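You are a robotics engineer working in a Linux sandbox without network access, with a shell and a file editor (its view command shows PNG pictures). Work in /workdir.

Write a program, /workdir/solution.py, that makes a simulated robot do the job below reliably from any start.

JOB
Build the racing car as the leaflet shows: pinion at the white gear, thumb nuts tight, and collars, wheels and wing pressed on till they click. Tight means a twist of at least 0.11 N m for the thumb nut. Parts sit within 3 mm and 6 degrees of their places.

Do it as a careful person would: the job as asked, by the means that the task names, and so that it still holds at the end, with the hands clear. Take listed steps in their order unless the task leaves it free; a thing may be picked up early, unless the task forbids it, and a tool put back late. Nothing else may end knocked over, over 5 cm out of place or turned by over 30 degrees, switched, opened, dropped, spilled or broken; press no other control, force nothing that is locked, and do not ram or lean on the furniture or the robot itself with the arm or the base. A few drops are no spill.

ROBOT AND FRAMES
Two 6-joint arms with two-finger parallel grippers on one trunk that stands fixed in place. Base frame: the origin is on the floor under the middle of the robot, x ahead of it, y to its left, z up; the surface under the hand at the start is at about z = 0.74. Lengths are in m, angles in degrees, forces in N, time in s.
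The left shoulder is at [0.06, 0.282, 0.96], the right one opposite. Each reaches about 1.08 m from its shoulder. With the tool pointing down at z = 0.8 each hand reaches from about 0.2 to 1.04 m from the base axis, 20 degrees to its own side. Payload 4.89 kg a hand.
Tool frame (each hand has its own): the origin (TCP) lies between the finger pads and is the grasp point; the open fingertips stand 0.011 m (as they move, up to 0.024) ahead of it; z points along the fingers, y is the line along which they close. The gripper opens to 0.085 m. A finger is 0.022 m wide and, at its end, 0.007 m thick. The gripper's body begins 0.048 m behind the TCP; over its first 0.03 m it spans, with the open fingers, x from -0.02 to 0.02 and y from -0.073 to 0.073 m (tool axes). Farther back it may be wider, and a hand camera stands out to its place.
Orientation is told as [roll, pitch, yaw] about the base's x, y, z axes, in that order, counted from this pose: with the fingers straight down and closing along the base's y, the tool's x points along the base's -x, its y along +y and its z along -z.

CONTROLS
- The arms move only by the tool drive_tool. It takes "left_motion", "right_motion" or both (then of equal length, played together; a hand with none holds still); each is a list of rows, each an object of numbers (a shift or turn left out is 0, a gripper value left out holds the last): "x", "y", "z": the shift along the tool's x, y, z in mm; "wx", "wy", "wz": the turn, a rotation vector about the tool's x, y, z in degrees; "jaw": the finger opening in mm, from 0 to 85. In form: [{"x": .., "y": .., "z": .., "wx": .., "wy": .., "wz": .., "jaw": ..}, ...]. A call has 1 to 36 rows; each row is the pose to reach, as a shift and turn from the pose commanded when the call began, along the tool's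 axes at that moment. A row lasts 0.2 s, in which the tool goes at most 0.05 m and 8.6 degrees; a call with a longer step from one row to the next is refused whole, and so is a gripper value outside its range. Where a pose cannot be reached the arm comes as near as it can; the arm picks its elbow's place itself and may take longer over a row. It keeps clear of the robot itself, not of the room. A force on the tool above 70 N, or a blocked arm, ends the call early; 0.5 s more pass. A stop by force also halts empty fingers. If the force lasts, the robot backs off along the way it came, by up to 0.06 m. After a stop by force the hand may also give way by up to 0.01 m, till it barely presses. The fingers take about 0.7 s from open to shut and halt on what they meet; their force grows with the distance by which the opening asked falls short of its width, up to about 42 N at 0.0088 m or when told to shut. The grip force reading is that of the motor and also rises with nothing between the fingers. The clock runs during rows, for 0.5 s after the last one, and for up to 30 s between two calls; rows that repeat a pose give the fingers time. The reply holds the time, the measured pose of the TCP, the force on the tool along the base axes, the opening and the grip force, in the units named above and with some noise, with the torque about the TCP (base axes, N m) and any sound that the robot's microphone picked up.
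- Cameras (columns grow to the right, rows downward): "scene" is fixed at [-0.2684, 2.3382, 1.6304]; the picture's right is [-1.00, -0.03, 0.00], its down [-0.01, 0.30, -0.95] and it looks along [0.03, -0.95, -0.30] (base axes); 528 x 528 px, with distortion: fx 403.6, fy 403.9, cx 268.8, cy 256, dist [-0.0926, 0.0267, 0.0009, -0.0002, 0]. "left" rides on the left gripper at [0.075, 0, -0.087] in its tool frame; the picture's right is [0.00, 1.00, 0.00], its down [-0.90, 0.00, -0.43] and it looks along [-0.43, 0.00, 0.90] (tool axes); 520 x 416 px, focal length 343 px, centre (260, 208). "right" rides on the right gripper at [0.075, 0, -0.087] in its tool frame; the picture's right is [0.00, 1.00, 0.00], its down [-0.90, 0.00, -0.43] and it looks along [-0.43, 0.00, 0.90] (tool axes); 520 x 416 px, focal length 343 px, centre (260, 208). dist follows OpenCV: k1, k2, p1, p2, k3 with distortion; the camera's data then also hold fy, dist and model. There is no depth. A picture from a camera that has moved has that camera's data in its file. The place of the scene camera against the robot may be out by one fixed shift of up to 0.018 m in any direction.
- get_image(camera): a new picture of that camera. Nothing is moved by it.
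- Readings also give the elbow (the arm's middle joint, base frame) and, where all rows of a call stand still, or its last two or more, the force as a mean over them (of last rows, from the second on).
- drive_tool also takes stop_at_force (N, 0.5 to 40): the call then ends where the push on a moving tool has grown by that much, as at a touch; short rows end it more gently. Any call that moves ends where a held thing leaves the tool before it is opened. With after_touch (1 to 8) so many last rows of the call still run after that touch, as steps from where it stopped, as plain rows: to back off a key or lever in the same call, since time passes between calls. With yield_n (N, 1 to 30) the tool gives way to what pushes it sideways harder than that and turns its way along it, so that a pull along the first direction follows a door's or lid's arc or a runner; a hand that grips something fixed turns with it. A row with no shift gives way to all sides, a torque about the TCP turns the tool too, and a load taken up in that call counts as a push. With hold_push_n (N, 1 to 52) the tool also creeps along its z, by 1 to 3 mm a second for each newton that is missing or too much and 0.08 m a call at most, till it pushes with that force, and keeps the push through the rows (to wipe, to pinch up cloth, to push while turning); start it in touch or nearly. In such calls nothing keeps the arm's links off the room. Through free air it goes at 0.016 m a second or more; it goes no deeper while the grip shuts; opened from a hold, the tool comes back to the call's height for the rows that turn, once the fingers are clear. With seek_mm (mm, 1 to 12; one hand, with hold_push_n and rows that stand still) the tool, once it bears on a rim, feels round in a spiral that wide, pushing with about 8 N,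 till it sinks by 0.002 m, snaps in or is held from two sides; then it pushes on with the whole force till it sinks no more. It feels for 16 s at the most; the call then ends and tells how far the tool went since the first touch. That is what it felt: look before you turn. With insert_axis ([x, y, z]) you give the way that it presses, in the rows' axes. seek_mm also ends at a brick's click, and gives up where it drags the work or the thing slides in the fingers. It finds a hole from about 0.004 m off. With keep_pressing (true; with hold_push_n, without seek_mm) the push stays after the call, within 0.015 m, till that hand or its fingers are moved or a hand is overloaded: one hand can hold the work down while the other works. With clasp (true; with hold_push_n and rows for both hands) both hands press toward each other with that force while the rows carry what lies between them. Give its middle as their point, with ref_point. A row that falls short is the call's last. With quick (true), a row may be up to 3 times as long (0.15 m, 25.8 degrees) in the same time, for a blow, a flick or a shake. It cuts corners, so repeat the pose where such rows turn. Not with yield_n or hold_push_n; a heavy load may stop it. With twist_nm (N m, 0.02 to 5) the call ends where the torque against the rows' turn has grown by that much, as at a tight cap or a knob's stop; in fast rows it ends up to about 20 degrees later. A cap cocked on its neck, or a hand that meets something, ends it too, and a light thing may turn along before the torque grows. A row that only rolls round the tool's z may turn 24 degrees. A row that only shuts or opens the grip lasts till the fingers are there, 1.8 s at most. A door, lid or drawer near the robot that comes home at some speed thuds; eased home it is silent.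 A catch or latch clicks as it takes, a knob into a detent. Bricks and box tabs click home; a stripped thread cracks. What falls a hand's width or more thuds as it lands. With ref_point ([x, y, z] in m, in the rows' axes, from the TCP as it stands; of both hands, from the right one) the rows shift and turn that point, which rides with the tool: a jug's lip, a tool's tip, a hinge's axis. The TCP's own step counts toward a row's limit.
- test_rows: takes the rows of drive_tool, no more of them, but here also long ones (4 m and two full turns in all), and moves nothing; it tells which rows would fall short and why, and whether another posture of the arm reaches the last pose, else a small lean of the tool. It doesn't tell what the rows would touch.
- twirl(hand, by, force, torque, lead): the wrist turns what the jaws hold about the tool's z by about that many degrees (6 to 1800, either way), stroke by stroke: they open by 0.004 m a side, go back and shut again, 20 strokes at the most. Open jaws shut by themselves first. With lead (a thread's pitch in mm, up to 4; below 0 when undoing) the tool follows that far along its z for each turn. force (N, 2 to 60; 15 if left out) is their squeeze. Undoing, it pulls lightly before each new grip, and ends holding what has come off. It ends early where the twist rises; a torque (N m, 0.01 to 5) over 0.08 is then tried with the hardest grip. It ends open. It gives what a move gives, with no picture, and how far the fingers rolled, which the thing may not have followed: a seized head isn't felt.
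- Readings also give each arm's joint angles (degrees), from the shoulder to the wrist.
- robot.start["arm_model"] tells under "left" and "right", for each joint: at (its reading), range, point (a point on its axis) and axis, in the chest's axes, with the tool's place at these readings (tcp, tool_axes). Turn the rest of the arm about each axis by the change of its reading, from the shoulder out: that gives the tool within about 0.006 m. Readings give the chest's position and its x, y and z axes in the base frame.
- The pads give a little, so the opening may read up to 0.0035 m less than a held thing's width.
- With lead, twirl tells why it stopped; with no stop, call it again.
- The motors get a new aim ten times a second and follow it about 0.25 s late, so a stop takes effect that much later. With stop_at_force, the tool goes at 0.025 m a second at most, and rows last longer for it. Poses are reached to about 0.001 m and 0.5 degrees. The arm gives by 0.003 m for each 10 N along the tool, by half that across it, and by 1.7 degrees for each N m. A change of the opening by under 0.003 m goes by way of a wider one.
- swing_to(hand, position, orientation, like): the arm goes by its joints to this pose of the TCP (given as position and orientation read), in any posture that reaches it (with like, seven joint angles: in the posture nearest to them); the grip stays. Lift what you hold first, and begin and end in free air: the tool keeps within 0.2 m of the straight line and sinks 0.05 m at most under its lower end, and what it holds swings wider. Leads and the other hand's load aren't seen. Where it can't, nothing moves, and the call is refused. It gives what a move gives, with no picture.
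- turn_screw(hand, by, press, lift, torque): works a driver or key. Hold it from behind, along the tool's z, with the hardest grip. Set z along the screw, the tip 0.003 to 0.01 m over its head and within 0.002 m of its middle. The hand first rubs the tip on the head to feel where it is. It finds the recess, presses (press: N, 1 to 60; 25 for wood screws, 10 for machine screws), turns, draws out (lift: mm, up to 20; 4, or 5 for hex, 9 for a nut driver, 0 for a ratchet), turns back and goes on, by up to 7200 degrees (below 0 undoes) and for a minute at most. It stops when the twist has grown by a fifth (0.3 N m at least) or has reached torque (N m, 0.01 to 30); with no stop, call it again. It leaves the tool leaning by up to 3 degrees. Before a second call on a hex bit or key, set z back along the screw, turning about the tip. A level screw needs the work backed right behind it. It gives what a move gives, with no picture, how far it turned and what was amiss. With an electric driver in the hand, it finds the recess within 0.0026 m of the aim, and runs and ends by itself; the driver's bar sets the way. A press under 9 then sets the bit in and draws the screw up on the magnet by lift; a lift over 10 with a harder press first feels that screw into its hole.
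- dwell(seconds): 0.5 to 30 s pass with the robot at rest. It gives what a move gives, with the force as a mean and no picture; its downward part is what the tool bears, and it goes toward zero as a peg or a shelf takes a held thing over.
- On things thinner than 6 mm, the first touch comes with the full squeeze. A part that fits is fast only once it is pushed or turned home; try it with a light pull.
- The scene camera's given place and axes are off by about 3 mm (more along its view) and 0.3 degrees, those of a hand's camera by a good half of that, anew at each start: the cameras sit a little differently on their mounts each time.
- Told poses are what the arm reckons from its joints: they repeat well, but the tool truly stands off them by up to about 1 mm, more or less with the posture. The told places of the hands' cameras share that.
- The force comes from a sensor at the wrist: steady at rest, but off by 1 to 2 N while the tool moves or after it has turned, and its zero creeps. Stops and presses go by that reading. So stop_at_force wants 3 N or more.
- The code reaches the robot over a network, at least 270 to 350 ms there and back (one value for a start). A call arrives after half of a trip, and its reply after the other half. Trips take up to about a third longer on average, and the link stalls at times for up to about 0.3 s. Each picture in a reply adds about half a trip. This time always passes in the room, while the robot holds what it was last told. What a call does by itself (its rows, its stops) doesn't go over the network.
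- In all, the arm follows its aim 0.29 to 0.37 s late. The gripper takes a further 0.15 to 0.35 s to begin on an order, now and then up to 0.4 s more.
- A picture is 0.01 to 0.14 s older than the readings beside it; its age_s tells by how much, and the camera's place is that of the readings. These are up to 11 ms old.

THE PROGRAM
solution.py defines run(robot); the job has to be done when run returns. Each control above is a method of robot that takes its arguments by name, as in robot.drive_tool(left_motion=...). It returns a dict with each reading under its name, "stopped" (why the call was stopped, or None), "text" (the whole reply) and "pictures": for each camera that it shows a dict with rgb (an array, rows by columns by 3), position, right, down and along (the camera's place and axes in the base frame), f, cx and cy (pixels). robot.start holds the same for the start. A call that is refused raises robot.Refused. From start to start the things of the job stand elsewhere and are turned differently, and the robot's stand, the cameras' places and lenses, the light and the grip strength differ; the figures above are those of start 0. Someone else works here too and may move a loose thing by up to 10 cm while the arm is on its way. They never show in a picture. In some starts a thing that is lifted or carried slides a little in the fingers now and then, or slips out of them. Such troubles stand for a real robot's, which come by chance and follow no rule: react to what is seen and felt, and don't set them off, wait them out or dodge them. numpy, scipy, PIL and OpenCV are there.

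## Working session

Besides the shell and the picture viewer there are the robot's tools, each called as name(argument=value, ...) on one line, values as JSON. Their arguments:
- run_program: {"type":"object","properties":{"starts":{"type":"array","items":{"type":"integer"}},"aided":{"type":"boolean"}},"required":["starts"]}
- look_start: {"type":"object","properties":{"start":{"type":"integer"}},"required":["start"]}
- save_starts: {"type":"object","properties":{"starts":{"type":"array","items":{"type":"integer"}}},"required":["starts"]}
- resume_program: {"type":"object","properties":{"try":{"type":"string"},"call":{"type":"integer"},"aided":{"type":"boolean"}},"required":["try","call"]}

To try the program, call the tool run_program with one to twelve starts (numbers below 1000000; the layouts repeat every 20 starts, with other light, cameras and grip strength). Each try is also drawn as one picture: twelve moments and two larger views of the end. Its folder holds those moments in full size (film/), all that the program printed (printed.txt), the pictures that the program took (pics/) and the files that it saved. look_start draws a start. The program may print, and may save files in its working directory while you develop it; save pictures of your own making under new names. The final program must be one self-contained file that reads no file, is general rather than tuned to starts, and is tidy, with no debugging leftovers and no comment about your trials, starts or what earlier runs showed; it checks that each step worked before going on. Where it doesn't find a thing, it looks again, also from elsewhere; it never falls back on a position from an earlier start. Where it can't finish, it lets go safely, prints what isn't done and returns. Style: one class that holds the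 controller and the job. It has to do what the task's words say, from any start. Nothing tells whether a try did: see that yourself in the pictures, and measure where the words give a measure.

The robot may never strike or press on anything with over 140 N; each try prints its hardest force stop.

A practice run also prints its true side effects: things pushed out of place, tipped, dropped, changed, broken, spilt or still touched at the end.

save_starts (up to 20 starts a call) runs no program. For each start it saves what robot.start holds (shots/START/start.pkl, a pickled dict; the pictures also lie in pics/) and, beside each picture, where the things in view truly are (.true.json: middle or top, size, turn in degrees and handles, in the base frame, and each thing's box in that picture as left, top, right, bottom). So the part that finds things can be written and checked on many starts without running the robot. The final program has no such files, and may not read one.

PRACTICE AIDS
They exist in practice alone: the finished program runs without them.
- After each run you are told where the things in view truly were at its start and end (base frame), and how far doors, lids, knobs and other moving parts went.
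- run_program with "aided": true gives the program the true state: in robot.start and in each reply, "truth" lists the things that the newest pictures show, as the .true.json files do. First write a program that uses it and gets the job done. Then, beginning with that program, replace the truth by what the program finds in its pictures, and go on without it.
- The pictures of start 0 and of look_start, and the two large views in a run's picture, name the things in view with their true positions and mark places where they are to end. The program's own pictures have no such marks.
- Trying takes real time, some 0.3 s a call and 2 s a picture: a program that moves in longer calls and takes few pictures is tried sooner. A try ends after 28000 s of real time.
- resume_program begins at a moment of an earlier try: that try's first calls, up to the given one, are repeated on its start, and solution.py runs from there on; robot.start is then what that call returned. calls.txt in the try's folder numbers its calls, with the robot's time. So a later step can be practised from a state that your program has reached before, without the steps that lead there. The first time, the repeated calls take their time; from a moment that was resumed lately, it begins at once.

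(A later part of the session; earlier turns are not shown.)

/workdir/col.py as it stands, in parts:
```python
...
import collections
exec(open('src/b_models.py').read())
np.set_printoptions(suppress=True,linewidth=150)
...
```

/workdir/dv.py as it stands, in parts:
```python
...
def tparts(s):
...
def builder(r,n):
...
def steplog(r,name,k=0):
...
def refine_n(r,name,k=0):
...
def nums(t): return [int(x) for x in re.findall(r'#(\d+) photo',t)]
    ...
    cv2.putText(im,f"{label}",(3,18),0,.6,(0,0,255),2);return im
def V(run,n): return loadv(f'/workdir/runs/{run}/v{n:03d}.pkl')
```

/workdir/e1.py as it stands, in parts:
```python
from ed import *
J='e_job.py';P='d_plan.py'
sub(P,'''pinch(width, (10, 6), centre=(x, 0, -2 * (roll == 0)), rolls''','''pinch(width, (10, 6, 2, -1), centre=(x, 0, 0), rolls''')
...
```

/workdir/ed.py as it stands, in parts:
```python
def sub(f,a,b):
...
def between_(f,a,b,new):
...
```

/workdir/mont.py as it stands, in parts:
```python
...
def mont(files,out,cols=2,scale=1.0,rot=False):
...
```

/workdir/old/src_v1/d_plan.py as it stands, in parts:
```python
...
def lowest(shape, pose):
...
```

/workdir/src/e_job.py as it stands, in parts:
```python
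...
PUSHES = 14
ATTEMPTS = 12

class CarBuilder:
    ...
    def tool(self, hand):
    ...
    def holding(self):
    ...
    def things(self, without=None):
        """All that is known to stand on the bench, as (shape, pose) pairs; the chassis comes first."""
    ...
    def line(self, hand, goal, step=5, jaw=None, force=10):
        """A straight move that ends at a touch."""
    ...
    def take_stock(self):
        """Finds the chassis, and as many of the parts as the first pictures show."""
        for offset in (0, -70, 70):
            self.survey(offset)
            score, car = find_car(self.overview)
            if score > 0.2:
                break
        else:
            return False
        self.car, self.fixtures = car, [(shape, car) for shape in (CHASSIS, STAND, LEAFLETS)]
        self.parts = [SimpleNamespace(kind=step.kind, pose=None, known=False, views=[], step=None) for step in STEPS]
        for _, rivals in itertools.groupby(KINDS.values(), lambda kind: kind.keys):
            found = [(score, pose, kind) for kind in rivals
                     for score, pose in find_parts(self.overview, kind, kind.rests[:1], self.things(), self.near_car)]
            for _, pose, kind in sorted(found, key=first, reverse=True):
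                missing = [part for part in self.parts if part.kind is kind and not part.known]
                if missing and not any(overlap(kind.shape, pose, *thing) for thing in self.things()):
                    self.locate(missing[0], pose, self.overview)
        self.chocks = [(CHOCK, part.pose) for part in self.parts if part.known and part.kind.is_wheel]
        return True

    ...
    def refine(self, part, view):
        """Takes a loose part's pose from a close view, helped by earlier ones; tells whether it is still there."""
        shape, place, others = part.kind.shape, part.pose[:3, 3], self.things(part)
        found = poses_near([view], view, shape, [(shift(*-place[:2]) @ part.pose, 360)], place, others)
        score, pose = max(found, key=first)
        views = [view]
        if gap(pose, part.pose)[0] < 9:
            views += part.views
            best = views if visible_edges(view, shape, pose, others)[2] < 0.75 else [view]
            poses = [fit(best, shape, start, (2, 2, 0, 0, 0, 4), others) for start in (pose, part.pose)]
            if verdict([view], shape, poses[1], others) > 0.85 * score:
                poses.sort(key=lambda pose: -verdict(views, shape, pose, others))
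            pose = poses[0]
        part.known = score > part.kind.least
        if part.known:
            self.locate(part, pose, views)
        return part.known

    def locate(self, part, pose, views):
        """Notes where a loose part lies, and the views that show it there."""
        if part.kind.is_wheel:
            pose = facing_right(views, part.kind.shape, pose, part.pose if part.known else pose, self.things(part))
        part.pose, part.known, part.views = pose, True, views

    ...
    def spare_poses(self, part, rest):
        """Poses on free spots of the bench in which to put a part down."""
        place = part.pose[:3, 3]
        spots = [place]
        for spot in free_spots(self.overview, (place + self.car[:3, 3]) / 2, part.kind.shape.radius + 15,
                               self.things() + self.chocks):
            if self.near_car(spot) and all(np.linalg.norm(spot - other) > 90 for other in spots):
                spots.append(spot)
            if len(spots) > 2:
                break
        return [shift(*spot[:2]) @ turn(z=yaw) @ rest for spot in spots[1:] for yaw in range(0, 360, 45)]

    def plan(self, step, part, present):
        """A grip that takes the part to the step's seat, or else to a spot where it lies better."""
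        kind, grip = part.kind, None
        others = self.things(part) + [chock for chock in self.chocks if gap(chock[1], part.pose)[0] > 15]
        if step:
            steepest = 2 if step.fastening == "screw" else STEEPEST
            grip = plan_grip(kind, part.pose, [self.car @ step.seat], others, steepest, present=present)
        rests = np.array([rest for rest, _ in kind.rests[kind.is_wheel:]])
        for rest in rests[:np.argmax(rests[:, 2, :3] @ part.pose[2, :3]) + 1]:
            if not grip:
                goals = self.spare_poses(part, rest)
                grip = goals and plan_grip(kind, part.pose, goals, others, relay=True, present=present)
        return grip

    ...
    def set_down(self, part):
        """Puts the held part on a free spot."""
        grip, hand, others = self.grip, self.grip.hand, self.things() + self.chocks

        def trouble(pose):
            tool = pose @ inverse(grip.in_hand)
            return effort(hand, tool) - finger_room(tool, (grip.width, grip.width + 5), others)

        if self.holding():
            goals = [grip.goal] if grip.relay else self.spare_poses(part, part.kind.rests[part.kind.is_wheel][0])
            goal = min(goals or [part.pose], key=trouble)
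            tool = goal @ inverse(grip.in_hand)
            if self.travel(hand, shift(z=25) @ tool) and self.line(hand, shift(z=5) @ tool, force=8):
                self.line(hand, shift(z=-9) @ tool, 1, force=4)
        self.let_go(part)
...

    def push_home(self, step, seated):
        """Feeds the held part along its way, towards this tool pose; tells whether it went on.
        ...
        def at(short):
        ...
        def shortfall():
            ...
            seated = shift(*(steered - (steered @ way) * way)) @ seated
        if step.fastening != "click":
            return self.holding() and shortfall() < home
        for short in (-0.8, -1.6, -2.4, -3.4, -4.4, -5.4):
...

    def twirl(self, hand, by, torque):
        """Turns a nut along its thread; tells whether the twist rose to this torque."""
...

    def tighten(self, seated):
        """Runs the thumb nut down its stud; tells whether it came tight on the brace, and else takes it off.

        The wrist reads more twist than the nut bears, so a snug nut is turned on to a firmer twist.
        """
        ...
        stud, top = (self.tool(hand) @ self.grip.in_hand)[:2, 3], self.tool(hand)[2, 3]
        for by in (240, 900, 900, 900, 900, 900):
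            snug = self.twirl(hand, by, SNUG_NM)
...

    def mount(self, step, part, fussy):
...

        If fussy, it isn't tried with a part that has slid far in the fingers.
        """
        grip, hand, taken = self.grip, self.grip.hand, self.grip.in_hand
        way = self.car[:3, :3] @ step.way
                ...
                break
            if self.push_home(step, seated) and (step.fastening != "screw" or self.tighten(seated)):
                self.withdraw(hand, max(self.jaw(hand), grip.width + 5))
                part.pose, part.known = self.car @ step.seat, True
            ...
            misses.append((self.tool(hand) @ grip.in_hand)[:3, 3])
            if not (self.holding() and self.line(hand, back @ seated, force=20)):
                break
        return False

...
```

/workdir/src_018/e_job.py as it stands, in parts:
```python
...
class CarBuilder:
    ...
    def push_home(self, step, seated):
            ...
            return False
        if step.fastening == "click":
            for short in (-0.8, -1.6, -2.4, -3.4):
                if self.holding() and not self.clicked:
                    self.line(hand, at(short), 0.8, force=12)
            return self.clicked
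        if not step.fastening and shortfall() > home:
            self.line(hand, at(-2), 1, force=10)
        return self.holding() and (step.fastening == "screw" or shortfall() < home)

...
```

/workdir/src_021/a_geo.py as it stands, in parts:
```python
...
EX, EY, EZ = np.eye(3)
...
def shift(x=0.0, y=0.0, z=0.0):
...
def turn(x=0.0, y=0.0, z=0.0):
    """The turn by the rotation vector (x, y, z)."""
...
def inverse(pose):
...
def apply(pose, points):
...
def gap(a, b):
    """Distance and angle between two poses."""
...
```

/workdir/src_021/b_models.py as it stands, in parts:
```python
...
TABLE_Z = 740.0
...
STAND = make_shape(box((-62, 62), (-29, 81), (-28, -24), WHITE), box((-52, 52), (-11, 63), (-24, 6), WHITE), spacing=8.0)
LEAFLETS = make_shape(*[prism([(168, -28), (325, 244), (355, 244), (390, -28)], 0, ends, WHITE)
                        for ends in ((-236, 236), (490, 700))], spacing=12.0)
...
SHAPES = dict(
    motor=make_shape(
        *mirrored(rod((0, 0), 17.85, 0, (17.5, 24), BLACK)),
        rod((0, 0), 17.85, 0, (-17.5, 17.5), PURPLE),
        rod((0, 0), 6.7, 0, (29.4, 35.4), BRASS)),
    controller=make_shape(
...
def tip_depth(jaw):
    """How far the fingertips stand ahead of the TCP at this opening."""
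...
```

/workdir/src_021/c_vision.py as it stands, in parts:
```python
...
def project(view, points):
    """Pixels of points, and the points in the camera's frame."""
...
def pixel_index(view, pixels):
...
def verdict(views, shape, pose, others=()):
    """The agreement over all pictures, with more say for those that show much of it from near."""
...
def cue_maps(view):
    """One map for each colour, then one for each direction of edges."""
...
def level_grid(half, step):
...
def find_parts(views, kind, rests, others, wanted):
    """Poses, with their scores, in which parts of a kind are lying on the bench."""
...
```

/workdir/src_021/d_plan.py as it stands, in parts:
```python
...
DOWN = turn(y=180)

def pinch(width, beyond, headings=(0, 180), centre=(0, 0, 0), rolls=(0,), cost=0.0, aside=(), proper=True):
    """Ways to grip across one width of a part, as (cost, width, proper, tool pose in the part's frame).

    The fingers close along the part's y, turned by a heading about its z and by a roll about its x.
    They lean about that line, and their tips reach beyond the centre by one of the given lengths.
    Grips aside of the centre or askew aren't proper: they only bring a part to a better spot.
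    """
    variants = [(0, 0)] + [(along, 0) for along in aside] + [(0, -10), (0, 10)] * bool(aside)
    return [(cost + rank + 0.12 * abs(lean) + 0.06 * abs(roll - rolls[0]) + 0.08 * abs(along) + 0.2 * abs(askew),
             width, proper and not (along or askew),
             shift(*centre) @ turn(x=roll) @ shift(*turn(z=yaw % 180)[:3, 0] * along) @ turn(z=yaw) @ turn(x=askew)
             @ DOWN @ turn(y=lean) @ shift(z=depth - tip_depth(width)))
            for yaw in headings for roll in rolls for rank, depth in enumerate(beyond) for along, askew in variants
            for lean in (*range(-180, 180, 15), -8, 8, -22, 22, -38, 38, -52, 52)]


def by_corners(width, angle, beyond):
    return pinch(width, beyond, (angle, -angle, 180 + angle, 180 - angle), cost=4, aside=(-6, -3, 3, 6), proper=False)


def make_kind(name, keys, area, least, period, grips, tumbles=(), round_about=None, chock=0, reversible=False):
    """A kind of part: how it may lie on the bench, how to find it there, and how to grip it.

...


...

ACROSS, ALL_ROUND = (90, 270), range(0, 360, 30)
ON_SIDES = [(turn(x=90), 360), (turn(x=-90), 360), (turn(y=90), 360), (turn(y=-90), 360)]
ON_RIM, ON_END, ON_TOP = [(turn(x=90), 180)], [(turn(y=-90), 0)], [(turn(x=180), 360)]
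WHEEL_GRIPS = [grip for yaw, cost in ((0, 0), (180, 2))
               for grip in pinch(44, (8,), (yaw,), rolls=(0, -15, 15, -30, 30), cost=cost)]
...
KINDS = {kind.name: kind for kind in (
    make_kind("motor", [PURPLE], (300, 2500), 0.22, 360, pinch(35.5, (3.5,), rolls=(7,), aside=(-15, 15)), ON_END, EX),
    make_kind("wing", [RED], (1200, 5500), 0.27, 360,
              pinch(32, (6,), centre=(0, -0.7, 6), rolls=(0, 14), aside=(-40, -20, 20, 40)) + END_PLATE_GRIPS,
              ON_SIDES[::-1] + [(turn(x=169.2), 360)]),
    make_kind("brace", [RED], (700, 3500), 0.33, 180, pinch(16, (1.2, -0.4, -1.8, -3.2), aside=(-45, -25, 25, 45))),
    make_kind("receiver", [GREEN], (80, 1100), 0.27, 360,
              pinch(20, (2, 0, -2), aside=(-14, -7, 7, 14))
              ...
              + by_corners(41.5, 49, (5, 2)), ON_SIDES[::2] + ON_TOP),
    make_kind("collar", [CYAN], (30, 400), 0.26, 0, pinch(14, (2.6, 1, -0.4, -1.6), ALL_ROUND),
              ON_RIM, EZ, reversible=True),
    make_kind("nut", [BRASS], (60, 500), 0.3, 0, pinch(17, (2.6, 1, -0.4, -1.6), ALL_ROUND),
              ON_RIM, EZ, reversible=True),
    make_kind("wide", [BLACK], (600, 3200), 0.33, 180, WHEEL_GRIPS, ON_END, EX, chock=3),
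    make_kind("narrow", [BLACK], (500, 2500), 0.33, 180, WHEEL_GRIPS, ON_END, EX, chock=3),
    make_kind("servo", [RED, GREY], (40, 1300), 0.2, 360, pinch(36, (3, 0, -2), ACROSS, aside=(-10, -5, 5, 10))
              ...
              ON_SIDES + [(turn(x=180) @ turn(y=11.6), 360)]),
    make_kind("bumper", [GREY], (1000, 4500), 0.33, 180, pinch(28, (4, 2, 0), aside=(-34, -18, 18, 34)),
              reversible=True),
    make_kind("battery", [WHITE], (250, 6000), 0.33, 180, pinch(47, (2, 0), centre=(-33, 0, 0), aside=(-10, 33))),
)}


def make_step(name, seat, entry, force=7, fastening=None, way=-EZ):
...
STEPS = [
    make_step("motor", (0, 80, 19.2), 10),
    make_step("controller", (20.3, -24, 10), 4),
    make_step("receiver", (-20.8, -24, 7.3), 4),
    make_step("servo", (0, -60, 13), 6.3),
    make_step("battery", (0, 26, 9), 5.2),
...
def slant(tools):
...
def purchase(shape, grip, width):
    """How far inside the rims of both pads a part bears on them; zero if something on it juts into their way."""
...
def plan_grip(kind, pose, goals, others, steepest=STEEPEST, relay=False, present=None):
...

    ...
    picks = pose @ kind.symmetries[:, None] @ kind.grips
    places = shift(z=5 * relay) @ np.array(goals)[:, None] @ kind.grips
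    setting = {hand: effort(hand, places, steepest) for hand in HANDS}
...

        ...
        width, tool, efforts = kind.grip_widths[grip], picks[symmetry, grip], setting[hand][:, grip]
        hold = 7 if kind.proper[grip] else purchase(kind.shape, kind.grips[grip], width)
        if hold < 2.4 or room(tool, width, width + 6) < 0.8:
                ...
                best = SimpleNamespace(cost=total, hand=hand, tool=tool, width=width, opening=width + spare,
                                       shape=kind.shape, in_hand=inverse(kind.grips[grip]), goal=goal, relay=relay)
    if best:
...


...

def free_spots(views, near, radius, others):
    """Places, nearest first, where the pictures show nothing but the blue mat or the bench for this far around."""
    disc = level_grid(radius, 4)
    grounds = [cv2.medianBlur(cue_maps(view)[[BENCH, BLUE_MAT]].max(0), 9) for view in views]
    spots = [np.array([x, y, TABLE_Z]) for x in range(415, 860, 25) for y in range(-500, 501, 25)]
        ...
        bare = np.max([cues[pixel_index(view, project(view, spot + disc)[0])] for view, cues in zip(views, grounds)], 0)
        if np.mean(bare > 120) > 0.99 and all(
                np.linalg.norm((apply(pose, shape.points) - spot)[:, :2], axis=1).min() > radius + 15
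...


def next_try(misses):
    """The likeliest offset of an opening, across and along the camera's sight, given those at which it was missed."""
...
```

View /workdir/v/a.png

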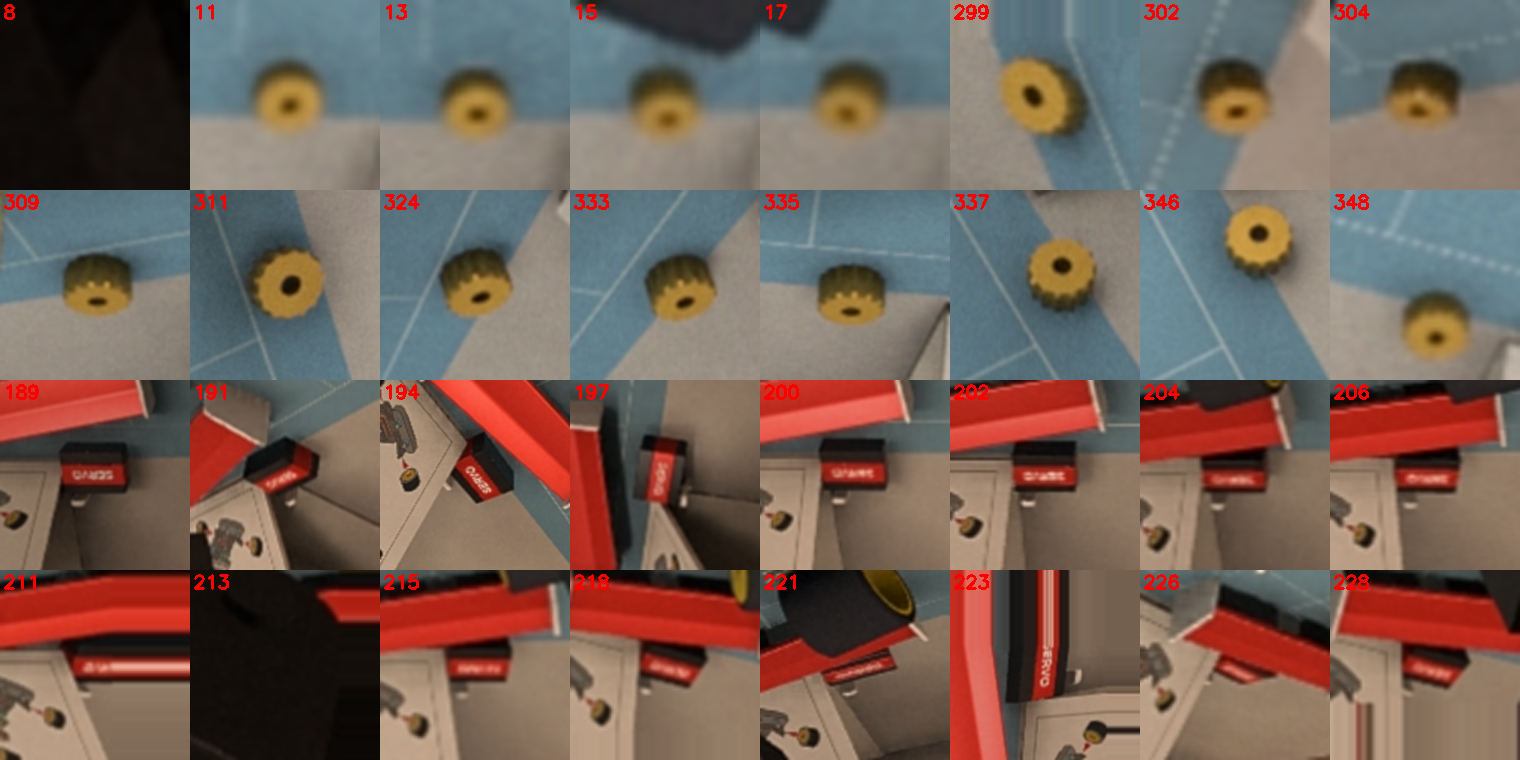

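```bash
cd /workdir && python - <<'E'
from ed import *
# leaflet envelope starts above the height of loose parts
sub('b_models.py',"[(168, -28), (325, 244), (355, 244), (390, -28)]","[(184, 0), (325, 244), (355, 244), (386, 0)]")
# grips and kinds
between_('d_plan.py','def pinch(','def by_corners','''def pinch(width, beyond, headings=(0, 180), centre=(0, 0, 0), rolls=(0,), cost=0.0, aside=(), proper=True):
    """Ways to grip across one width of a part, as (cost, width, proper, tool pose in the part's frame, twice).

    The fingers close along the part's y, turned by a heading about its z and by a roll about its x.
    They lean about that line, and their tips reach beyond the centre by one of the given lengths.
    Grips aside of the centre or askew aren't proper: they only bring a part to a better spot.
    Fingers that come askew turn the part square as they close, which gives the second pose.
    """
    variants = [(0, 0)] + [(along, 0) for along in aside] + [(0, askew) for askew in (-25, -10, 10, 25) if aside]
    return [(cost + rank + 0.12 * abs(lean) + 0.06 * abs(roll - rolls[0]) + 0.08 * abs(along) + 0.25 * abs(askew),
             width, proper and not (along or askew),
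             *(shift(*centre) @ turn(x=roll) @ shift(*turn(z=yaw % 180)[:3, 0] * along) @ turn(z=yaw) @ turn(x=angle)
               @ DOWN @ turn(y=lean) @ shift(z=depth - tip_depth(width)) for angle in (askew, 0)))
            for yaw in headings for roll in rolls for rank, depth in enumerate(beyond) for along, askew in variants
            for lean in (*range(-180, 180, 15), -8, 8, -22, 22, -38, 38, -52, 52)]


def by_faces(thickness, beyond, aside, height=0):
    return pinch(thickness, beyond, centre=(0, 0, height), rolls=(90,), cost=2, aside=aside, proper=False)


''')
between_('d_plan.py','def make_kind(','ACROSS, ALL_ROUND','''def make_kind(name, keys, area, least, period, grips, tumbles=(), leanings=(), round_about=None, chock=0,
              two_faced=False, reversible=False):
    """A kind of part: how it may lie on the bench, how to find it there, and how to grip it.

    It is sought by patches of its key colours with an area in the given range, and has to reach
    the least score.  Upright, it looks the same again after a turn by the period (0: by any turn).
    The tumbles are its other ways to lie, with their periods; each can be turned into an earlier one,
    or into one of the leanings, from which it settles upright.  A two-faced part looks the same
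    upside down, but only a reversible one also fits that way.
    """
    def grounded(pose):
        return shift(z=TABLE_Z - lowest(SHAPES[name], pose)) @ pose

    symmetries = [np.eye(4)]
    if round_about is not None:
        symmetries = [turn(*(round_about * angle)) for angle in range(0, 360, 15)]
    elif period == 180:
        symmetries.append(turn(z=180))
    if reversible:
        symmetries += [turn(x=180) @ symmetry for symmetry in symmetries]
    rolls = [turn(x=angle) for angle in range(0, 360, 1 if round_about is EX else 180 if two_faced else 360)]
    rests = [(grounded(pose), period) for pose, period in [(np.eye(4), period), *tumbles]]
    stages = [rests[0][0], *map(grounded, leanings), *map(first, rests[1:])]
    if chock:
        rests.insert(0, (shift(z=chock) @ stages[0], period))
    costs, widths, proper, reaches, holds = map(np.array, zip(*grips))
    return SimpleNamespace(name=name, shape=SHAPES[name], keys=keys, area=area, least=least, rests=rests,
                           stages=np.array(stages), is_wheel=bool(chock), chocked=round_about is EX,
                           two_faced=two_faced, symmetries=np.array(symmetries), rolls=np.array(rolls),
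                           grips=reaches, holds=holds, grip_costs=costs, grip_widths=widths, proper=proper)


def righted(kind, pose, up=EZ):
    """Of the poses in which a part looks the same, the one whose z is nearest to up."""
    return max(pose @ kind.rolls, key=lambda twin: twin[:3, 2] @ up)


''')
sub('d_plan.py','''ON_RIM, ON_END, ON_TOP = [(turn(x=90), 180)], [(turn(y=-90), 0)], [(turn(x=180), 360)]
''','''ON_END, ON_TOP = [(turn(y=-90), 0)], [(turn(x=180), 360)]
RING = dict(tumbles=[(turn(x=90), 180), (turn(x=180), 0)], round_about=EZ, two_faced=True)
SLAB = dict(tumbles=ON_SIDES[:1] + [(turn(x=180), 180)], leanings=[turn(x=45), turn(y=70)])
''')
sub('d_plan.py','''0.33, 180, pinch(16, (1.2, -0.4, -1.8, -3.2), aside=(-45, -25, 25, 45))),''','''0.33, 180,
              pinch(16, (1.2, -0.4, -1.8, -3.2), aside=(-45, -25, 25, 45)) + by_faces(11, (4, 0, -3), (-15, 15), 3), **SLAB),''')
sub('d_plan.py','''pinch(14, (2.6, 1, -0.4, -1.6), ALL_ROUND),
              ON_RIM, EZ, reversible=True),''','''pinch(14, (2.6, 1, -0.4, -1.6), ALL_ROUND), **RING),''')
sub('d_plan.py','''pinch(17, (2.6, 1, -0.4, -1.6), ALL_ROUND),
              ON_RIM, EZ, reversible=True),''','''pinch(17, (2.6, 1, -0.4, -1.6), ALL_ROUND), **RING),''')
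sub('d_plan.py','''0.22, 360, pinch(35.5, (3.5,), rolls=(7,), aside=(-15, 15)), ON_END, EX),''','''0.22, 360, pinch(35.5, (3.5,), rolls=(7,), aside=(-15, 15)),
              ON_END, round_about=EX),''')
sub('d_plan.py','''(600, 3200), 0.33, 180, WHEEL_GRIPS, ON_END, EX, chock=3)''','''(600, 3200), 0.33, 180, WHEEL_GRIPS, ON_END, round_about=EX, chock=3)''')
sub('d_plan.py','''(500, 2500), 0.33, 180, WHEEL_GRIPS, ON_END, EX, chock=3)''','''(500, 2500), 0.33, 180, WHEEL_GRIPS, ON_END, round_about=EX, chock=3)''')
between_('d_plan.py','    make_kind("bumper"',')}\n','''    make_kind("bumper", [GREY], (1000, 4500), 0.33, 180,
              pinch(28, (4, 2, 0), aside=(-34, -18, 18, 34)) + by_faces(14.8, (4, -2, -7), (-34, -18, 18, 34)),
              ON_SIDES[:1], [turn(x=45)], two_faced=True, reversible=True),
    make_kind("battery", [WHITE], (250, 6000), 0.33, 180,
              pinch(47, (2, 0), centre=(-33, 0, 0), aside=(-10, 33)) + by_faces(18, (-5, -13), (-25, 25)), **SLAB),
''')
sub('d_plan.py',"np.array(goals)[:, None] @ kind.grips","np.array(goals)[:, None] @ kind.holds")
sub('d_plan.py',"purchase(kind.shape, kind.grips[grip], width)","purchase(kind.shape, kind.holds[grip], width)")
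sub('d_plan.py',"in_hand=inverse(kind.grips[grip]), goal=goal, relay=relay)","in_hand=inverse(kind.holds[grip]), goal=goal, relay=relay,\n                                       upside_down=False)")
sub('d_plan.py','''    grounds = [cv2.medianBlur(cue_maps(view)[[BENCH, BLUE_MAT]].max(0), 9) for view in views]''','''    grounds = [np.dstack([cv2.medianBlur(cue_maps(view)[colour], 9) for colour in (BENCH, BLUE_MAT)]) for view in views]''')
sub('d_plan.py',"if np.mean(bare > 120) > 0.99 and all(","if np.mean(bare > 120, 0).max() > 0.99 and all(")
sub('d_plan.py',"show nothing but the blue mat or the bench for","show only the blue mat, or only the bench, for")
# job
sub('e_job.py',"if part.known and part.kind.is_wheel]","if part.known and part.kind.chocked]")
sub('e_job.py','''            if verdict([view], shape, poses[1], others) > 0.85 * score:
''','''            close = [view] + [other for other in part.views if gap(other.pose, pose)[0] < 280]
            if verdict(close, shape, poses[1], others) > 0.85 * verdict(close, shape, poses[0], others):
''')
sub('e_job.py','''        if part.kind.is_wheel:
            pose = facing_right''','''        pose = righted(part.kind, pose, part.pose[:3, 2] if part.known else EZ)
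        if part.kind.is_wheel:
            pose = facing_right''')
sub('e_job.py','''        rests = np.array([rest for rest, _ in kind.rests[kind.is_wheel:]])
        for rest in rests[:np.argmax(rests[:, 2, :3] @ part.pose[2, :3]) + 1]:
''','''        ups = (part.pose @ kind.symmetries)[:, 2, :3]
        for rest in kind.stages[:np.max(ups @ kind.stages[:, 2, :3].T, 0).argmax() + 1]:
''')
sub('e_job.py',"self.spare_poses(part, part.kind.rests[part.kind.is_wheel][0])","self.spare_poses(part, part.kind.stages[0])")
sub('e_job.py','''        if part.known:
            part.pose = goal
''','''        if part.known:
            part.pose = goal @ turn(x=180 * grip.upside_down)
            part.known = any(np.allclose(goal[2], rest[2], atol=0.01) for rest, _ in part.kind.rests)
''')
between_('e_job.py','''        if step.fastening != "click":
            return self.holding() and shortfall() < home''','    def twirl','''        if step.fastening == "click":
            for beyond in np.arange(0.8, 1.6 + 0.3 * step.force, 0.8):
                if self.holding() and shortfall() < home and not self.clicked:
                    self.line(hand, at(-beyond), 0.8, force=12)
        return self.clicked or (self.holding() and shortfall() < home)

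''')
sub('e_job.py','''        for by in (240, 900, 900, 900, 900, 900):''','''        if top < seated[2, 3] + 3:
            return False
        for by in (240, 900, 900, 900, 900, 900):''')
sub('e_job.py','''        The wrist reads more twist''','''        A nut that has slid right down has not taken the thread.
        The wrist reads more twist''')
sub('e_job.py','''        If fussy, it isn't tried with a part that has slid far in the fingers.
''','''        If fussy, it isn't tried with a part that has slid far in the fingers.
        A two-faced part that goes on but doesn't come fast is upside down.
''')
sub('e_job.py','''            if self.push_home(step, seated) and (step.fastening != "screw" or self.tighten(seated)):
''','''            on = self.push_home(step, seated)
            if on and (self.tighten(seated) if step.fastening == "screw" else self.clicked or not step.fastening):
''')
sub('e_job.py','''            if not (self.holding() and self.line(hand, back @ seated, force=20)):
                break
''','''            grip.upside_down = on and step.kind.two_faced
            if not (self.holding() and self.line(hand, back @ seated, force=20)) or grip.upside_down:
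                break
''')
sub('e_job.py',"ATTEMPTS = 12","ATTEMPTS = 16")
E
./mk.sh dev_base.py; cat > t22.py <<'E'
from dv import *
run='021_start154'
for name in sys.argv[1:]:
  i=[s.kind.name for s in STEPS].index(name)
  n=nums(steplog(run,name))[0];b,v=builder(run,n);part=b.parts[i];home=part.pose
  for k,(rest,_) in enumerate(part.kind.rests):
    if k==0: continue
    out=[]
    for yaw in (10,100,200,300):
        part.pose=shift(*home[:2,3])@turn(z=yaw)@rest;seq=[];t=time.process_time()
        for _ in range(5):
            g=b.plan(STEPS[i],part,None)
            if not g: seq.append('X');break
            if not g.relay: seq.append('ok%d'%slant(b.car@STEPS[i].seat@inverse(g.in_hand)));break
            part.pose=g.goal;seq.append(str(np.argmax(part.kind.stages[:,2,:3]@g.goal[2,:3]))+'[%d,%d]'%(slant(g.tool),slant(g.goal@inverse(g.in_hand))))
            if not any(np.allclose(g.goal[2], r[2], atol=0.01) for r, _ in part.kind.rests): seq.append('falls');break
        out.append('>'.join(seq)+'(%.0fs)'%(time.process_time()-t))
    print(name,k,out)
E
timeout 550 python t22.py nut collar brace bumper battery controller
```

```text
nut 1 ['0[45,45]>ok0(1s)', '1[0,0]>0[45,45]>ok0(1s)', '0[38,51]>ok0(0s)', '0[38,51]>ok0(0s)']
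nut 2 ['1[30,60]>0[37,52]>ok0(1s)', '1[30,60]>0[37,52]>ok0(1s)', '1[30,60]>0[37,52]>ok0(1s)', '1[29,60]>0[37,52]>ok0(1s)']
collar 1 ['ok37(0s)', 'ok37(0s)', 'ok37(0s)', 'ok44(0s)']
collar 2 ['1[30,60]>0[30,59]>ok0(2s)', '1[30,60]>0[30,59]>ok0(1s)', '1[30,60]>0[30,59]>ok0(1s)', '1[29,60]>0[30,59]>ok0(1s)']
brace 1 ['X(2s)', 'X(2s)', 'X(2s)', 'X(2s)']
brace 2 ['X(2s)', 'X(2s)', 'X(2s)', 'X(2s)']
bumper 1 ['1[45,60]>falls(1s)', '1[45,60]>falls(0s)', '1[30,52]>falls(0s)', '1[45,60]>falls(0s)']
battery 1 ['1[30,52]>falls(1s)', '1[45,60]>falls(1s)', '1[30,52]>falls(1s)', '1[45,60]>falls(1s)']
battery 2 ['4[30,30]>2[60,50]>falls(2s)', '2[60,50]>falls(1s)', '4[30,30]>2[60,50]>falls(2s)', '2[60,50]>falls(1s)']
controller 1 ['ok37(0s)', 'ok44(0s)', '0[30,59]>ok0(2s)', 'ok37(0s)']
controller 2 ['ok44(0s)', '0[30,59]>ok0(1s)', 'ok44(0s)', 'ok37(0s)']
controller 3 ['1[44,45]>0[37,52]>ok0(1s)', '1[45,44]>ok44(1s)', '1[45,45]>0[37,52]>ok0(1s)', '1[29,60]>ok44(1s)']
```

```bash
cd /workdir && python - <<'E'
from ed import *
sub('d_plan.py',"centre=(0, 0, height), rolls=(90,), cost=2","centre=(0, 0, height), rolls=(-90,), cost=2")
E
python - <<'E'
from dv import *
for run in sorted(glob.glob('runs/021_*')):
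  run=run[5:];out=[]
  for name in ('motor','battery','brace','bumper','wing'):
    i=[s.kind.name for s in STEPS].index(name)
    n=nums(steplog(run,name))[0]
    if name=='motor': b,v=builder(run,n)
    else:
        d=pickle.load(open(f'runs/{run}/v{n:03d}.pkl','rb'));b.parts=[SimpleNamespace(kind=KINDS[k],pose=P,known=kn,views=[],step=None if st is None else STEPS[st]) for k,P,kn,st in d['parts']]
    part=b.parts[i]
    if part.pose is None: continue
    g=b.spare_poses(part,part.kind.stages[0]);out.append((name,[P[:2,3].astype(int).tolist() for P in g[::8]]))
  print(run,out)
E
```

```text
021_start154 [('motor', [[540, 100], [415, -50]]), ('battery', [[415, -150], [565, 125]]), ('brace', []), ('bumper', [[565, 125], [415, 225]]), ('wing', [[565, 225]])]
021_start163 [('motor', [[590, 250], [415, 50]]), ('battery', [[415, -375], [415, -475]]), ('brace', []), ('bumper', [[415, 225], [415, 325]]), ('wing', [[565, -325]])]
021_start164 [('motor', [[565, -175], [565, -300]]), ('battery', [[565, -175], [565, -300]]), ('brace', [[540, -250], [540, -350]]), ('bumper', [[540, 0], [715, 200]]), ('wing', [[715, 175], [515, 25]])]
021_start165 [('motor', [[490, -25], [440, 75]]), ('battery', [[490, -225], [490, -50]]), ('brace', [[515, -300], [490, -25]]), ('bumper', [[765, 300], [515, 250]]), ('wing', [[490, 275], [490, -25]])]
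021_start168 [('motor', [[665, 200], [515, 175]]), ('battery', [[715, -225], [490, -50]]), ('brace', [[740, -225], [490, -200]]), ('bumper', [[490, -25], [515, 175]]), ('wing', [[665, 225], [740, -200]])]
021_start169 [('motor', [[615, -225], [415, 200]]), ('battery', [[415, 250]]), ('brace', []), ('bumper', [[415, 250], [415, -150]]), ('wing', [])]
021_start170 [('motor', [[565, 175], [415, 25]]), ('battery', [[640, -275], [415, -125]]), ('brace', [[565, 225]]), ('bumper', [[565, 200], [415, 275]]), ('wing', [[565, 225], [690, -225]])]
021_start173 [('motor', [[415, 175], [415, 75]]), ('battery', [[415, -125], [415, 150]]), ('brace', [[415, -225]]), ('bumper', [[415, 175], [415, 425]]), ('wing', [[415, -225]])]
021_start175 [('motor', [[440, 75], [490, 300]]), ('battery', [[440, 75], [515, -150]]), ('brace', [[490, -100], [490, -200]]), ('bumper', [[515, -25], [440, 75]]), ('wing', [[490, 300], [490, -25]])]
021_start178 [('motor', [[440, 100], [465, -25]]), ('battery', [[440, -125], [440, -25]]), ('brace', [[440, -100], [415, -375]]), ('bumper', [[465, 275], [415, 100]]), ('wing', [[440, -25], [440, 150]])]
```

```bash
cd /workdir && python - <<'E'
from ed import *
between_('d_plan.py','def free_spots','def next_try','''def bare_ground(view):
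    """Where a picture shows the blue mat, or the bench's colour in patches too wide to be a chock."""
    bench, mat = cue_maps(view)[[BENCH, BLUE_MAT]]
    bench = cv2.morphologyEx(cv2.medianBlur(bench, 9), cv2.MORPH_OPEN, np.ones((41, 41)))
    return cv2.medianBlur(np.maximum(cv2.dilate(bench, np.ones((5, 5))), mat), 9) > 120


def free_spots(views, near, radius, others):
    """Places, nearest first, where the pictures show bare ground for this far around, with room for a hand."""
    disc, grounds = level_grid(radius + 8, 4), [bare_ground(view) for view in views]
    spots = [np.array([x, y, TABLE_Z]) for x in range(390, 860, 25) for y in range(-500, 501, 25)]
    for spot in sorted(spots, key=lambda spot: np.linalg.norm(spot - near)):
        bare = [seen[pixel_index(view, project(view, spot + disc)[0])] for view, seen in zip(views, grounds)]
        if np.any(bare, 0).mean() > 0.99 and all(
                np.linalg.norm((apply(pose, shape.points) - spot)[:, :2], axis=1).min() > max(radius + 15, 45)
                for shape, pose in others):
            yield spot


''')
sub('e_job.py',"part.kind.shape.radius + 15,\n","part.kind.shape.radius,\n")
E
python - <<'E'
from dv import *
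ims=[]
for run in sorted(glob.glob('runs/021_*'))[:6]+['runs/022_start171','runs/022_start172']:
  run=run[5:];out=[]
  for name in ('motor','receiver','battery','brace','wing'):
    i=[s.kind.name for s in STEPS].index(name)
    n=nums(steplog(run,name))[0]
    if name=='motor': b,v=builder(run,n)
    else:
        d=pickle.load(open(f'runs/{run}/v{n:03d}.pkl','rb'));b.parts=[SimpleNamespace(kind=KINDS[k],pose=P,known=kn,views=[],step=None if st is None else STEPS[st]) for k,P,kn,st in d['parts']]
    part=b.parts[i]
    if part.pose is None: continue
    g=b.spare_poses(part,part.kind.stages[0]);out.append((name,[P[:2,3].astype(int).tolist() for P in g[::8]]))
  v=b.overview[0];im=np.clip(v.tone*170,0,255).astype(np.uint8)[...,::-1].copy();im[~bare_ground(v),2]=255;ims.append(im)
  print(run,out)
mont(ims,'v/a.png',4,.72)
E
```

```text
021_start154 [('motor', [[565, 75], [415, -50]]), ('receiver', [[690, 125], [690, 225]]), ('battery', [[440, -150], [590, 100]]), ('brace', [[440, -150], [440, -350]]), ('wing', [[565, 125], [565, 225]])]
021_start163 [('motor', [[590, 125], [615, 225]]), ('receiver', [[740, 75], [640, 100]]), ('battery', [[590, -325], [490, -300]]), ('brace', [[515, -325], [415, -350]]), ('wing', [[565, 225], [640, 300]])]
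021_start164 [('motor', [[815, 25], [615, -175]]), ('receiver', [[790, 25], [740, 100]]), ('battery', [[590, -175], [640, -325]]), ('brace', [[640, -350], [565, -275]]), ('wing', [[765, 200], [690, 150]])]
021_start165 [('motor', [[590, 125], [640, 200]]), ('receiver', [[840, 125], [790, 275]]), ('battery', [[640, -200], [565, -150]]), ('brace', [[665, -225], [590, -175]]), ('wing', [[615, 175], [765, 325]])]
021_start168 [('motor', [[665, 175], [565, 175]]), ('receiver', [[665, 175], [740, -150]]), ('battery', [[515, -75], [715, -175]]), ('brace', [[740, -200], [665, -275]]), ('wing', [[640, 200], [840, 325]])]
021_start169 [('motor', [[615, 25], [440, -25]]), ('receiver', [[615, 50], [490, 0]]), ('battery', [[615, -225], [465, -325]]), ('brace', [[515, -350], [415, -200]]), ('wing', [[515, 175], [740, 275]])]
022_start171 [('motor', [[540, 75], [490, 0]]), ('receiver', [[790, 100], [540, 125]]), ('battery', [[740, -275], [490, -125]]), ('brace', [[765, -275], [515, -350]]), ('wing', [[515, 75], [540, 275]])]
022_start172 [('motor', [[590, 125], [515, 75]]), ('receiver', [[790, 200], [840, 125]]), ('battery', [[565, -150], [465, -25]]), ('brace', [[540, -100], [565, -200]]), ('wing', [[765, 375], [565, 250]])]
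```

View /workdir/v/a.png

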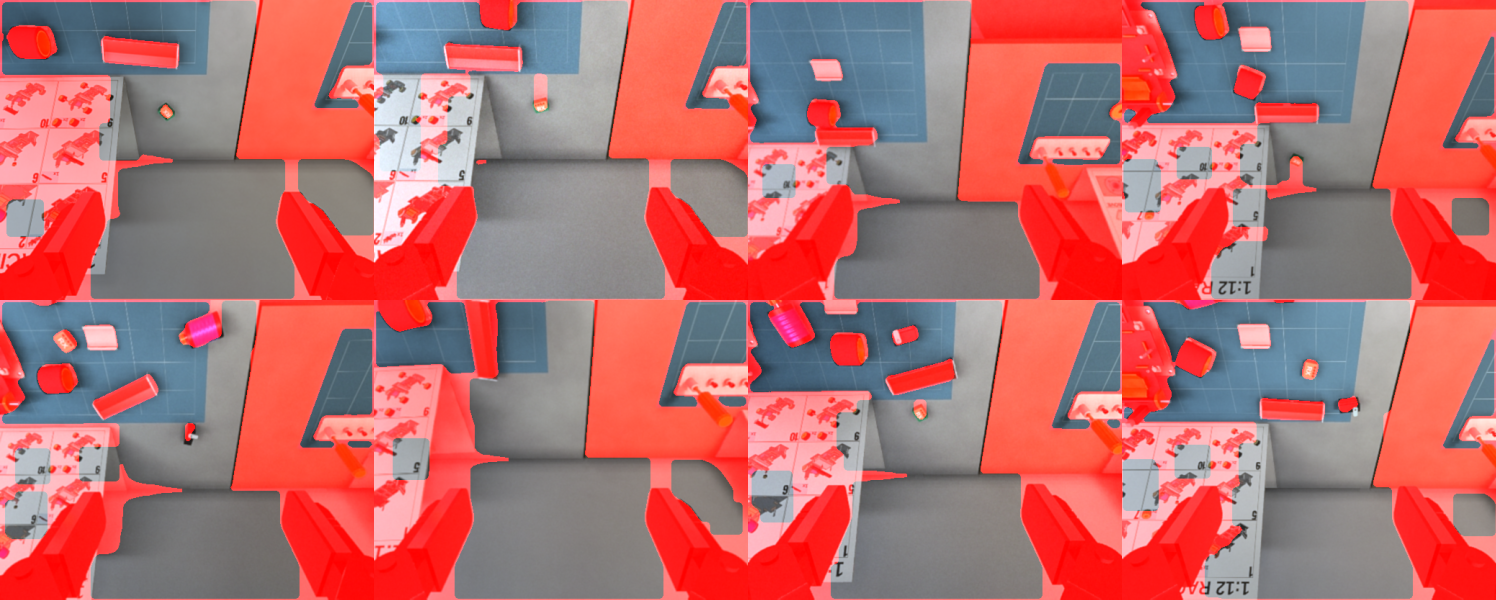

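```bash
cd /workdir && python - <<'E'
from ed import *
sub('e_job.py',"part.kind.chocked]","part.kind.is_wheel]")
sub('d_plan.py',"is_wheel=bool(chock), chocked=round_about is EX,\n                           two_faced=two_faced, symmetries","is_wheel=bool(chock), two_faced=two_faced,\n                           symmetries")
E
cat > t23.py <<'E'
from dv import *
for run,name in (('166','brace'),('166','bumper'),('167','brace'),('171','bumper'),('179','brace'),('179','receiver'),('179','servo')):
    run='022_start'+run;i=[s.kind.name for s in STEPS].index(name)
    for n in refine_n(run,name)[:2]:
        b,v=builder(run,n);part=b.parts[i];t=time.process_time()
        g=b.plan(STEPS[i],part,None)
        print(run,name,g and (round(g.cost,1),g.width,g.relay,round(slant(g.tool)),np.argmax(part.kind.stages[:,2,:3]@g.goal[2,:3]),'askew',round(gap(g.tool@g.in_hand,part.pose)[1])),round(time.process_time()-t))
E
(timeout 550 python t22.py brace bumper battery & timeout 550 python t23.py > a.txt; wait; cat a.txt)
```

```text
brace 1 ['1[0,45]>falls(1s)', '1[0,45]>falls(0s)', '1[0,45]>falls(0s)', '1[0,45]>falls(0s)']
brace 2 ['2[60,50]>falls(1s)', '2[60,50]>falls(1s)', '2[60,50]>falls(1s)', '2[60,50]>falls(1s)']
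bumper 1 ['1[0,45]>falls(1s)', '1[0,45]>falls(0s)', '1[0,45]>falls(0s)', '1[0,45]>falls(0s)']
battery 1 ['1[0,45]>falls(1s)', '1[0,45]>falls(0s)', '1[0,45]>falls(0s)', '1[0,45]>falls(0s)']
battery 2 ['4[30,30]>2[60,50]>falls(1s)', '2[60,50]>falls(1s)', '4[30,30]>4[45,45]>2[60,50]>falls(2s)', '2[60,50]>falls(1s)']
022_start166 brace (np.float64(21.4), np.int64(16), True, 28, np.int64(0), 'askew', 25) 2
022_start166 brace (np.float64(18.5), np.int64(16), True, 24, np.int64(0), 'askew', 25) 1
022_start166 bumper (np.float64(9.5), np.float64(14.8), True, 2, np.int64(1), 'askew', 180) 1
022_start166 bumper (np.float64(9.4), np.float64(14.8), True, 1, np.int64(1), 'askew', 180) 1
022_start167 brace (np.float64(15.8), np.int64(16), True, 35, np.int64(0), 'askew', 25) 2
022_start167 brace (np.float64(15.0), np.int64(16), True, 30, np.int64(0), 'askew', 25) 2
022_start171 bumper (np.float64(21.3), np.float64(28.0), True, 59, np.int64(0), 'askew', 0) 2
022_start171 bumper (np.float64(20.1), np.float64(28.0), True, 59, np.int64(0), 'askew', 0) 2
022_start179 brace (np.float64(10.3), np.int64(11), True, 2, np.int64(1), 'askew', 0) 1
022_start179 brace (np.float64(10.3), np.int64(11), True, 2, np.int64(1), 'askew', 0) 1
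022_start179 receiver None 3
022_start179 receiver None 3
022_start179 servo (np.float64(14.0), np.float64(36.0), True, 60, np.int64(0), 'askew', 0) 1
022_start179 servo (np.float64(18.1), np.float64(36.0), True, 38, np.int64(0), 'askew', 0) 1
```

```bash
cd /workdir && cat > t24.py <<'E'
from dv import *
for pat in sys.argv[1:]:
  for r in sorted(glob.glob(f'runs/{pat}')):
    run=r[5:];b,v=builder(run,nums(steplog(run,'motor'))[0]);b.survey=lambda o:None;b.fixtures=[];b.parts=[]
    t=time.process_time();b.take_stock();tp=tparts(int(run.split('start')[1]));out=[]
    for p in b.parts:
        if not p.known: out.append('MISSING '+p.kind.name);continue
        d,T=min(((np.linalg.norm((T-p.pose)[:2,3]),T) for k,T in tp if k==p.kind.name),key=first)
        if d>4 or (p.kind.name in('motor','servo','receiver','wing','wide','narrow') and T[:3,0]@p.pose[:3,0]<.95): out.append((p.kind.name,round(d),round(float(T[:3,0]@p.pose[:3,0]),1)))
    # what else would a search accept
    extra=[]
    for name in ('nut','collar','narrow'):
        k=KINDS[name];extra+=[(name,round(float(s),2),apply(inverse(b.car),P[:3,3]).round().tolist()) for s,P in find_parts(b.overview,k,k.rests,b.things(),b.near_car)][:1]
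    print(run,out,extra,round(time.process_time()-t),flush=True)
E
(timeout 570 python t24.py '021_*' '018_start14*' > a.txt & timeout 570 python t24.py '022_*' '018_start15*' > b.txt; wait; cat a.txt b.txt)
```

```text
021_start154 [] [] 12
021_start163 [('wide', 1, -1.0)] [] 14
021_start164 [('narrow', 1, -1.0)] [] 15
021_start165 [] [] 15
021_start168 [('wide', 2, -1.0)] [] 14
021_start169 [] [] 18
021_start170 [('wide', 2, -1.0)] [] 16
021_start173 [] [] 16
021_start175 [] [] 16
021_start178 [('wide', 1, -1.0)] [] 16
018_start140 [('wide', 4, -1.0)] [] 16
018_start141 [('narrow', 2, -1.0)] [] 16
018_start142 [] [] 19
018_start146 [('narrow', 1, -1.0)] [] 14
018_start147 [] [] 18
022_start160 [('narrow', 0, -1.0)] [] 15
022_start161 [('narrow', 1, -1.0)] [] 14
022_start162 [('wide', 1, -1.0)] [] 15
022_start166 [('narrow', 0, -1.0), ('narrow', 1, -1.0)] [] 14
022_start167 [] [] 16
022_start171 [('narrow', 2, -1.0)] [] 19
022_start172 [('wide', 0, -1.0)] [] 17
022_start179 [] [] 16
018_start151 [('narrow', 1, -1.0), ('wide', 2, -1.0)] [] 19
018_start152 [('wide', 1, -1.0)] [] 22
018_start154 [('narrow', 2, -1.0), ('wide', 1, -1.0)] [] 14
018_start156 [] [] 15
018_start157 [] [] 18
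```

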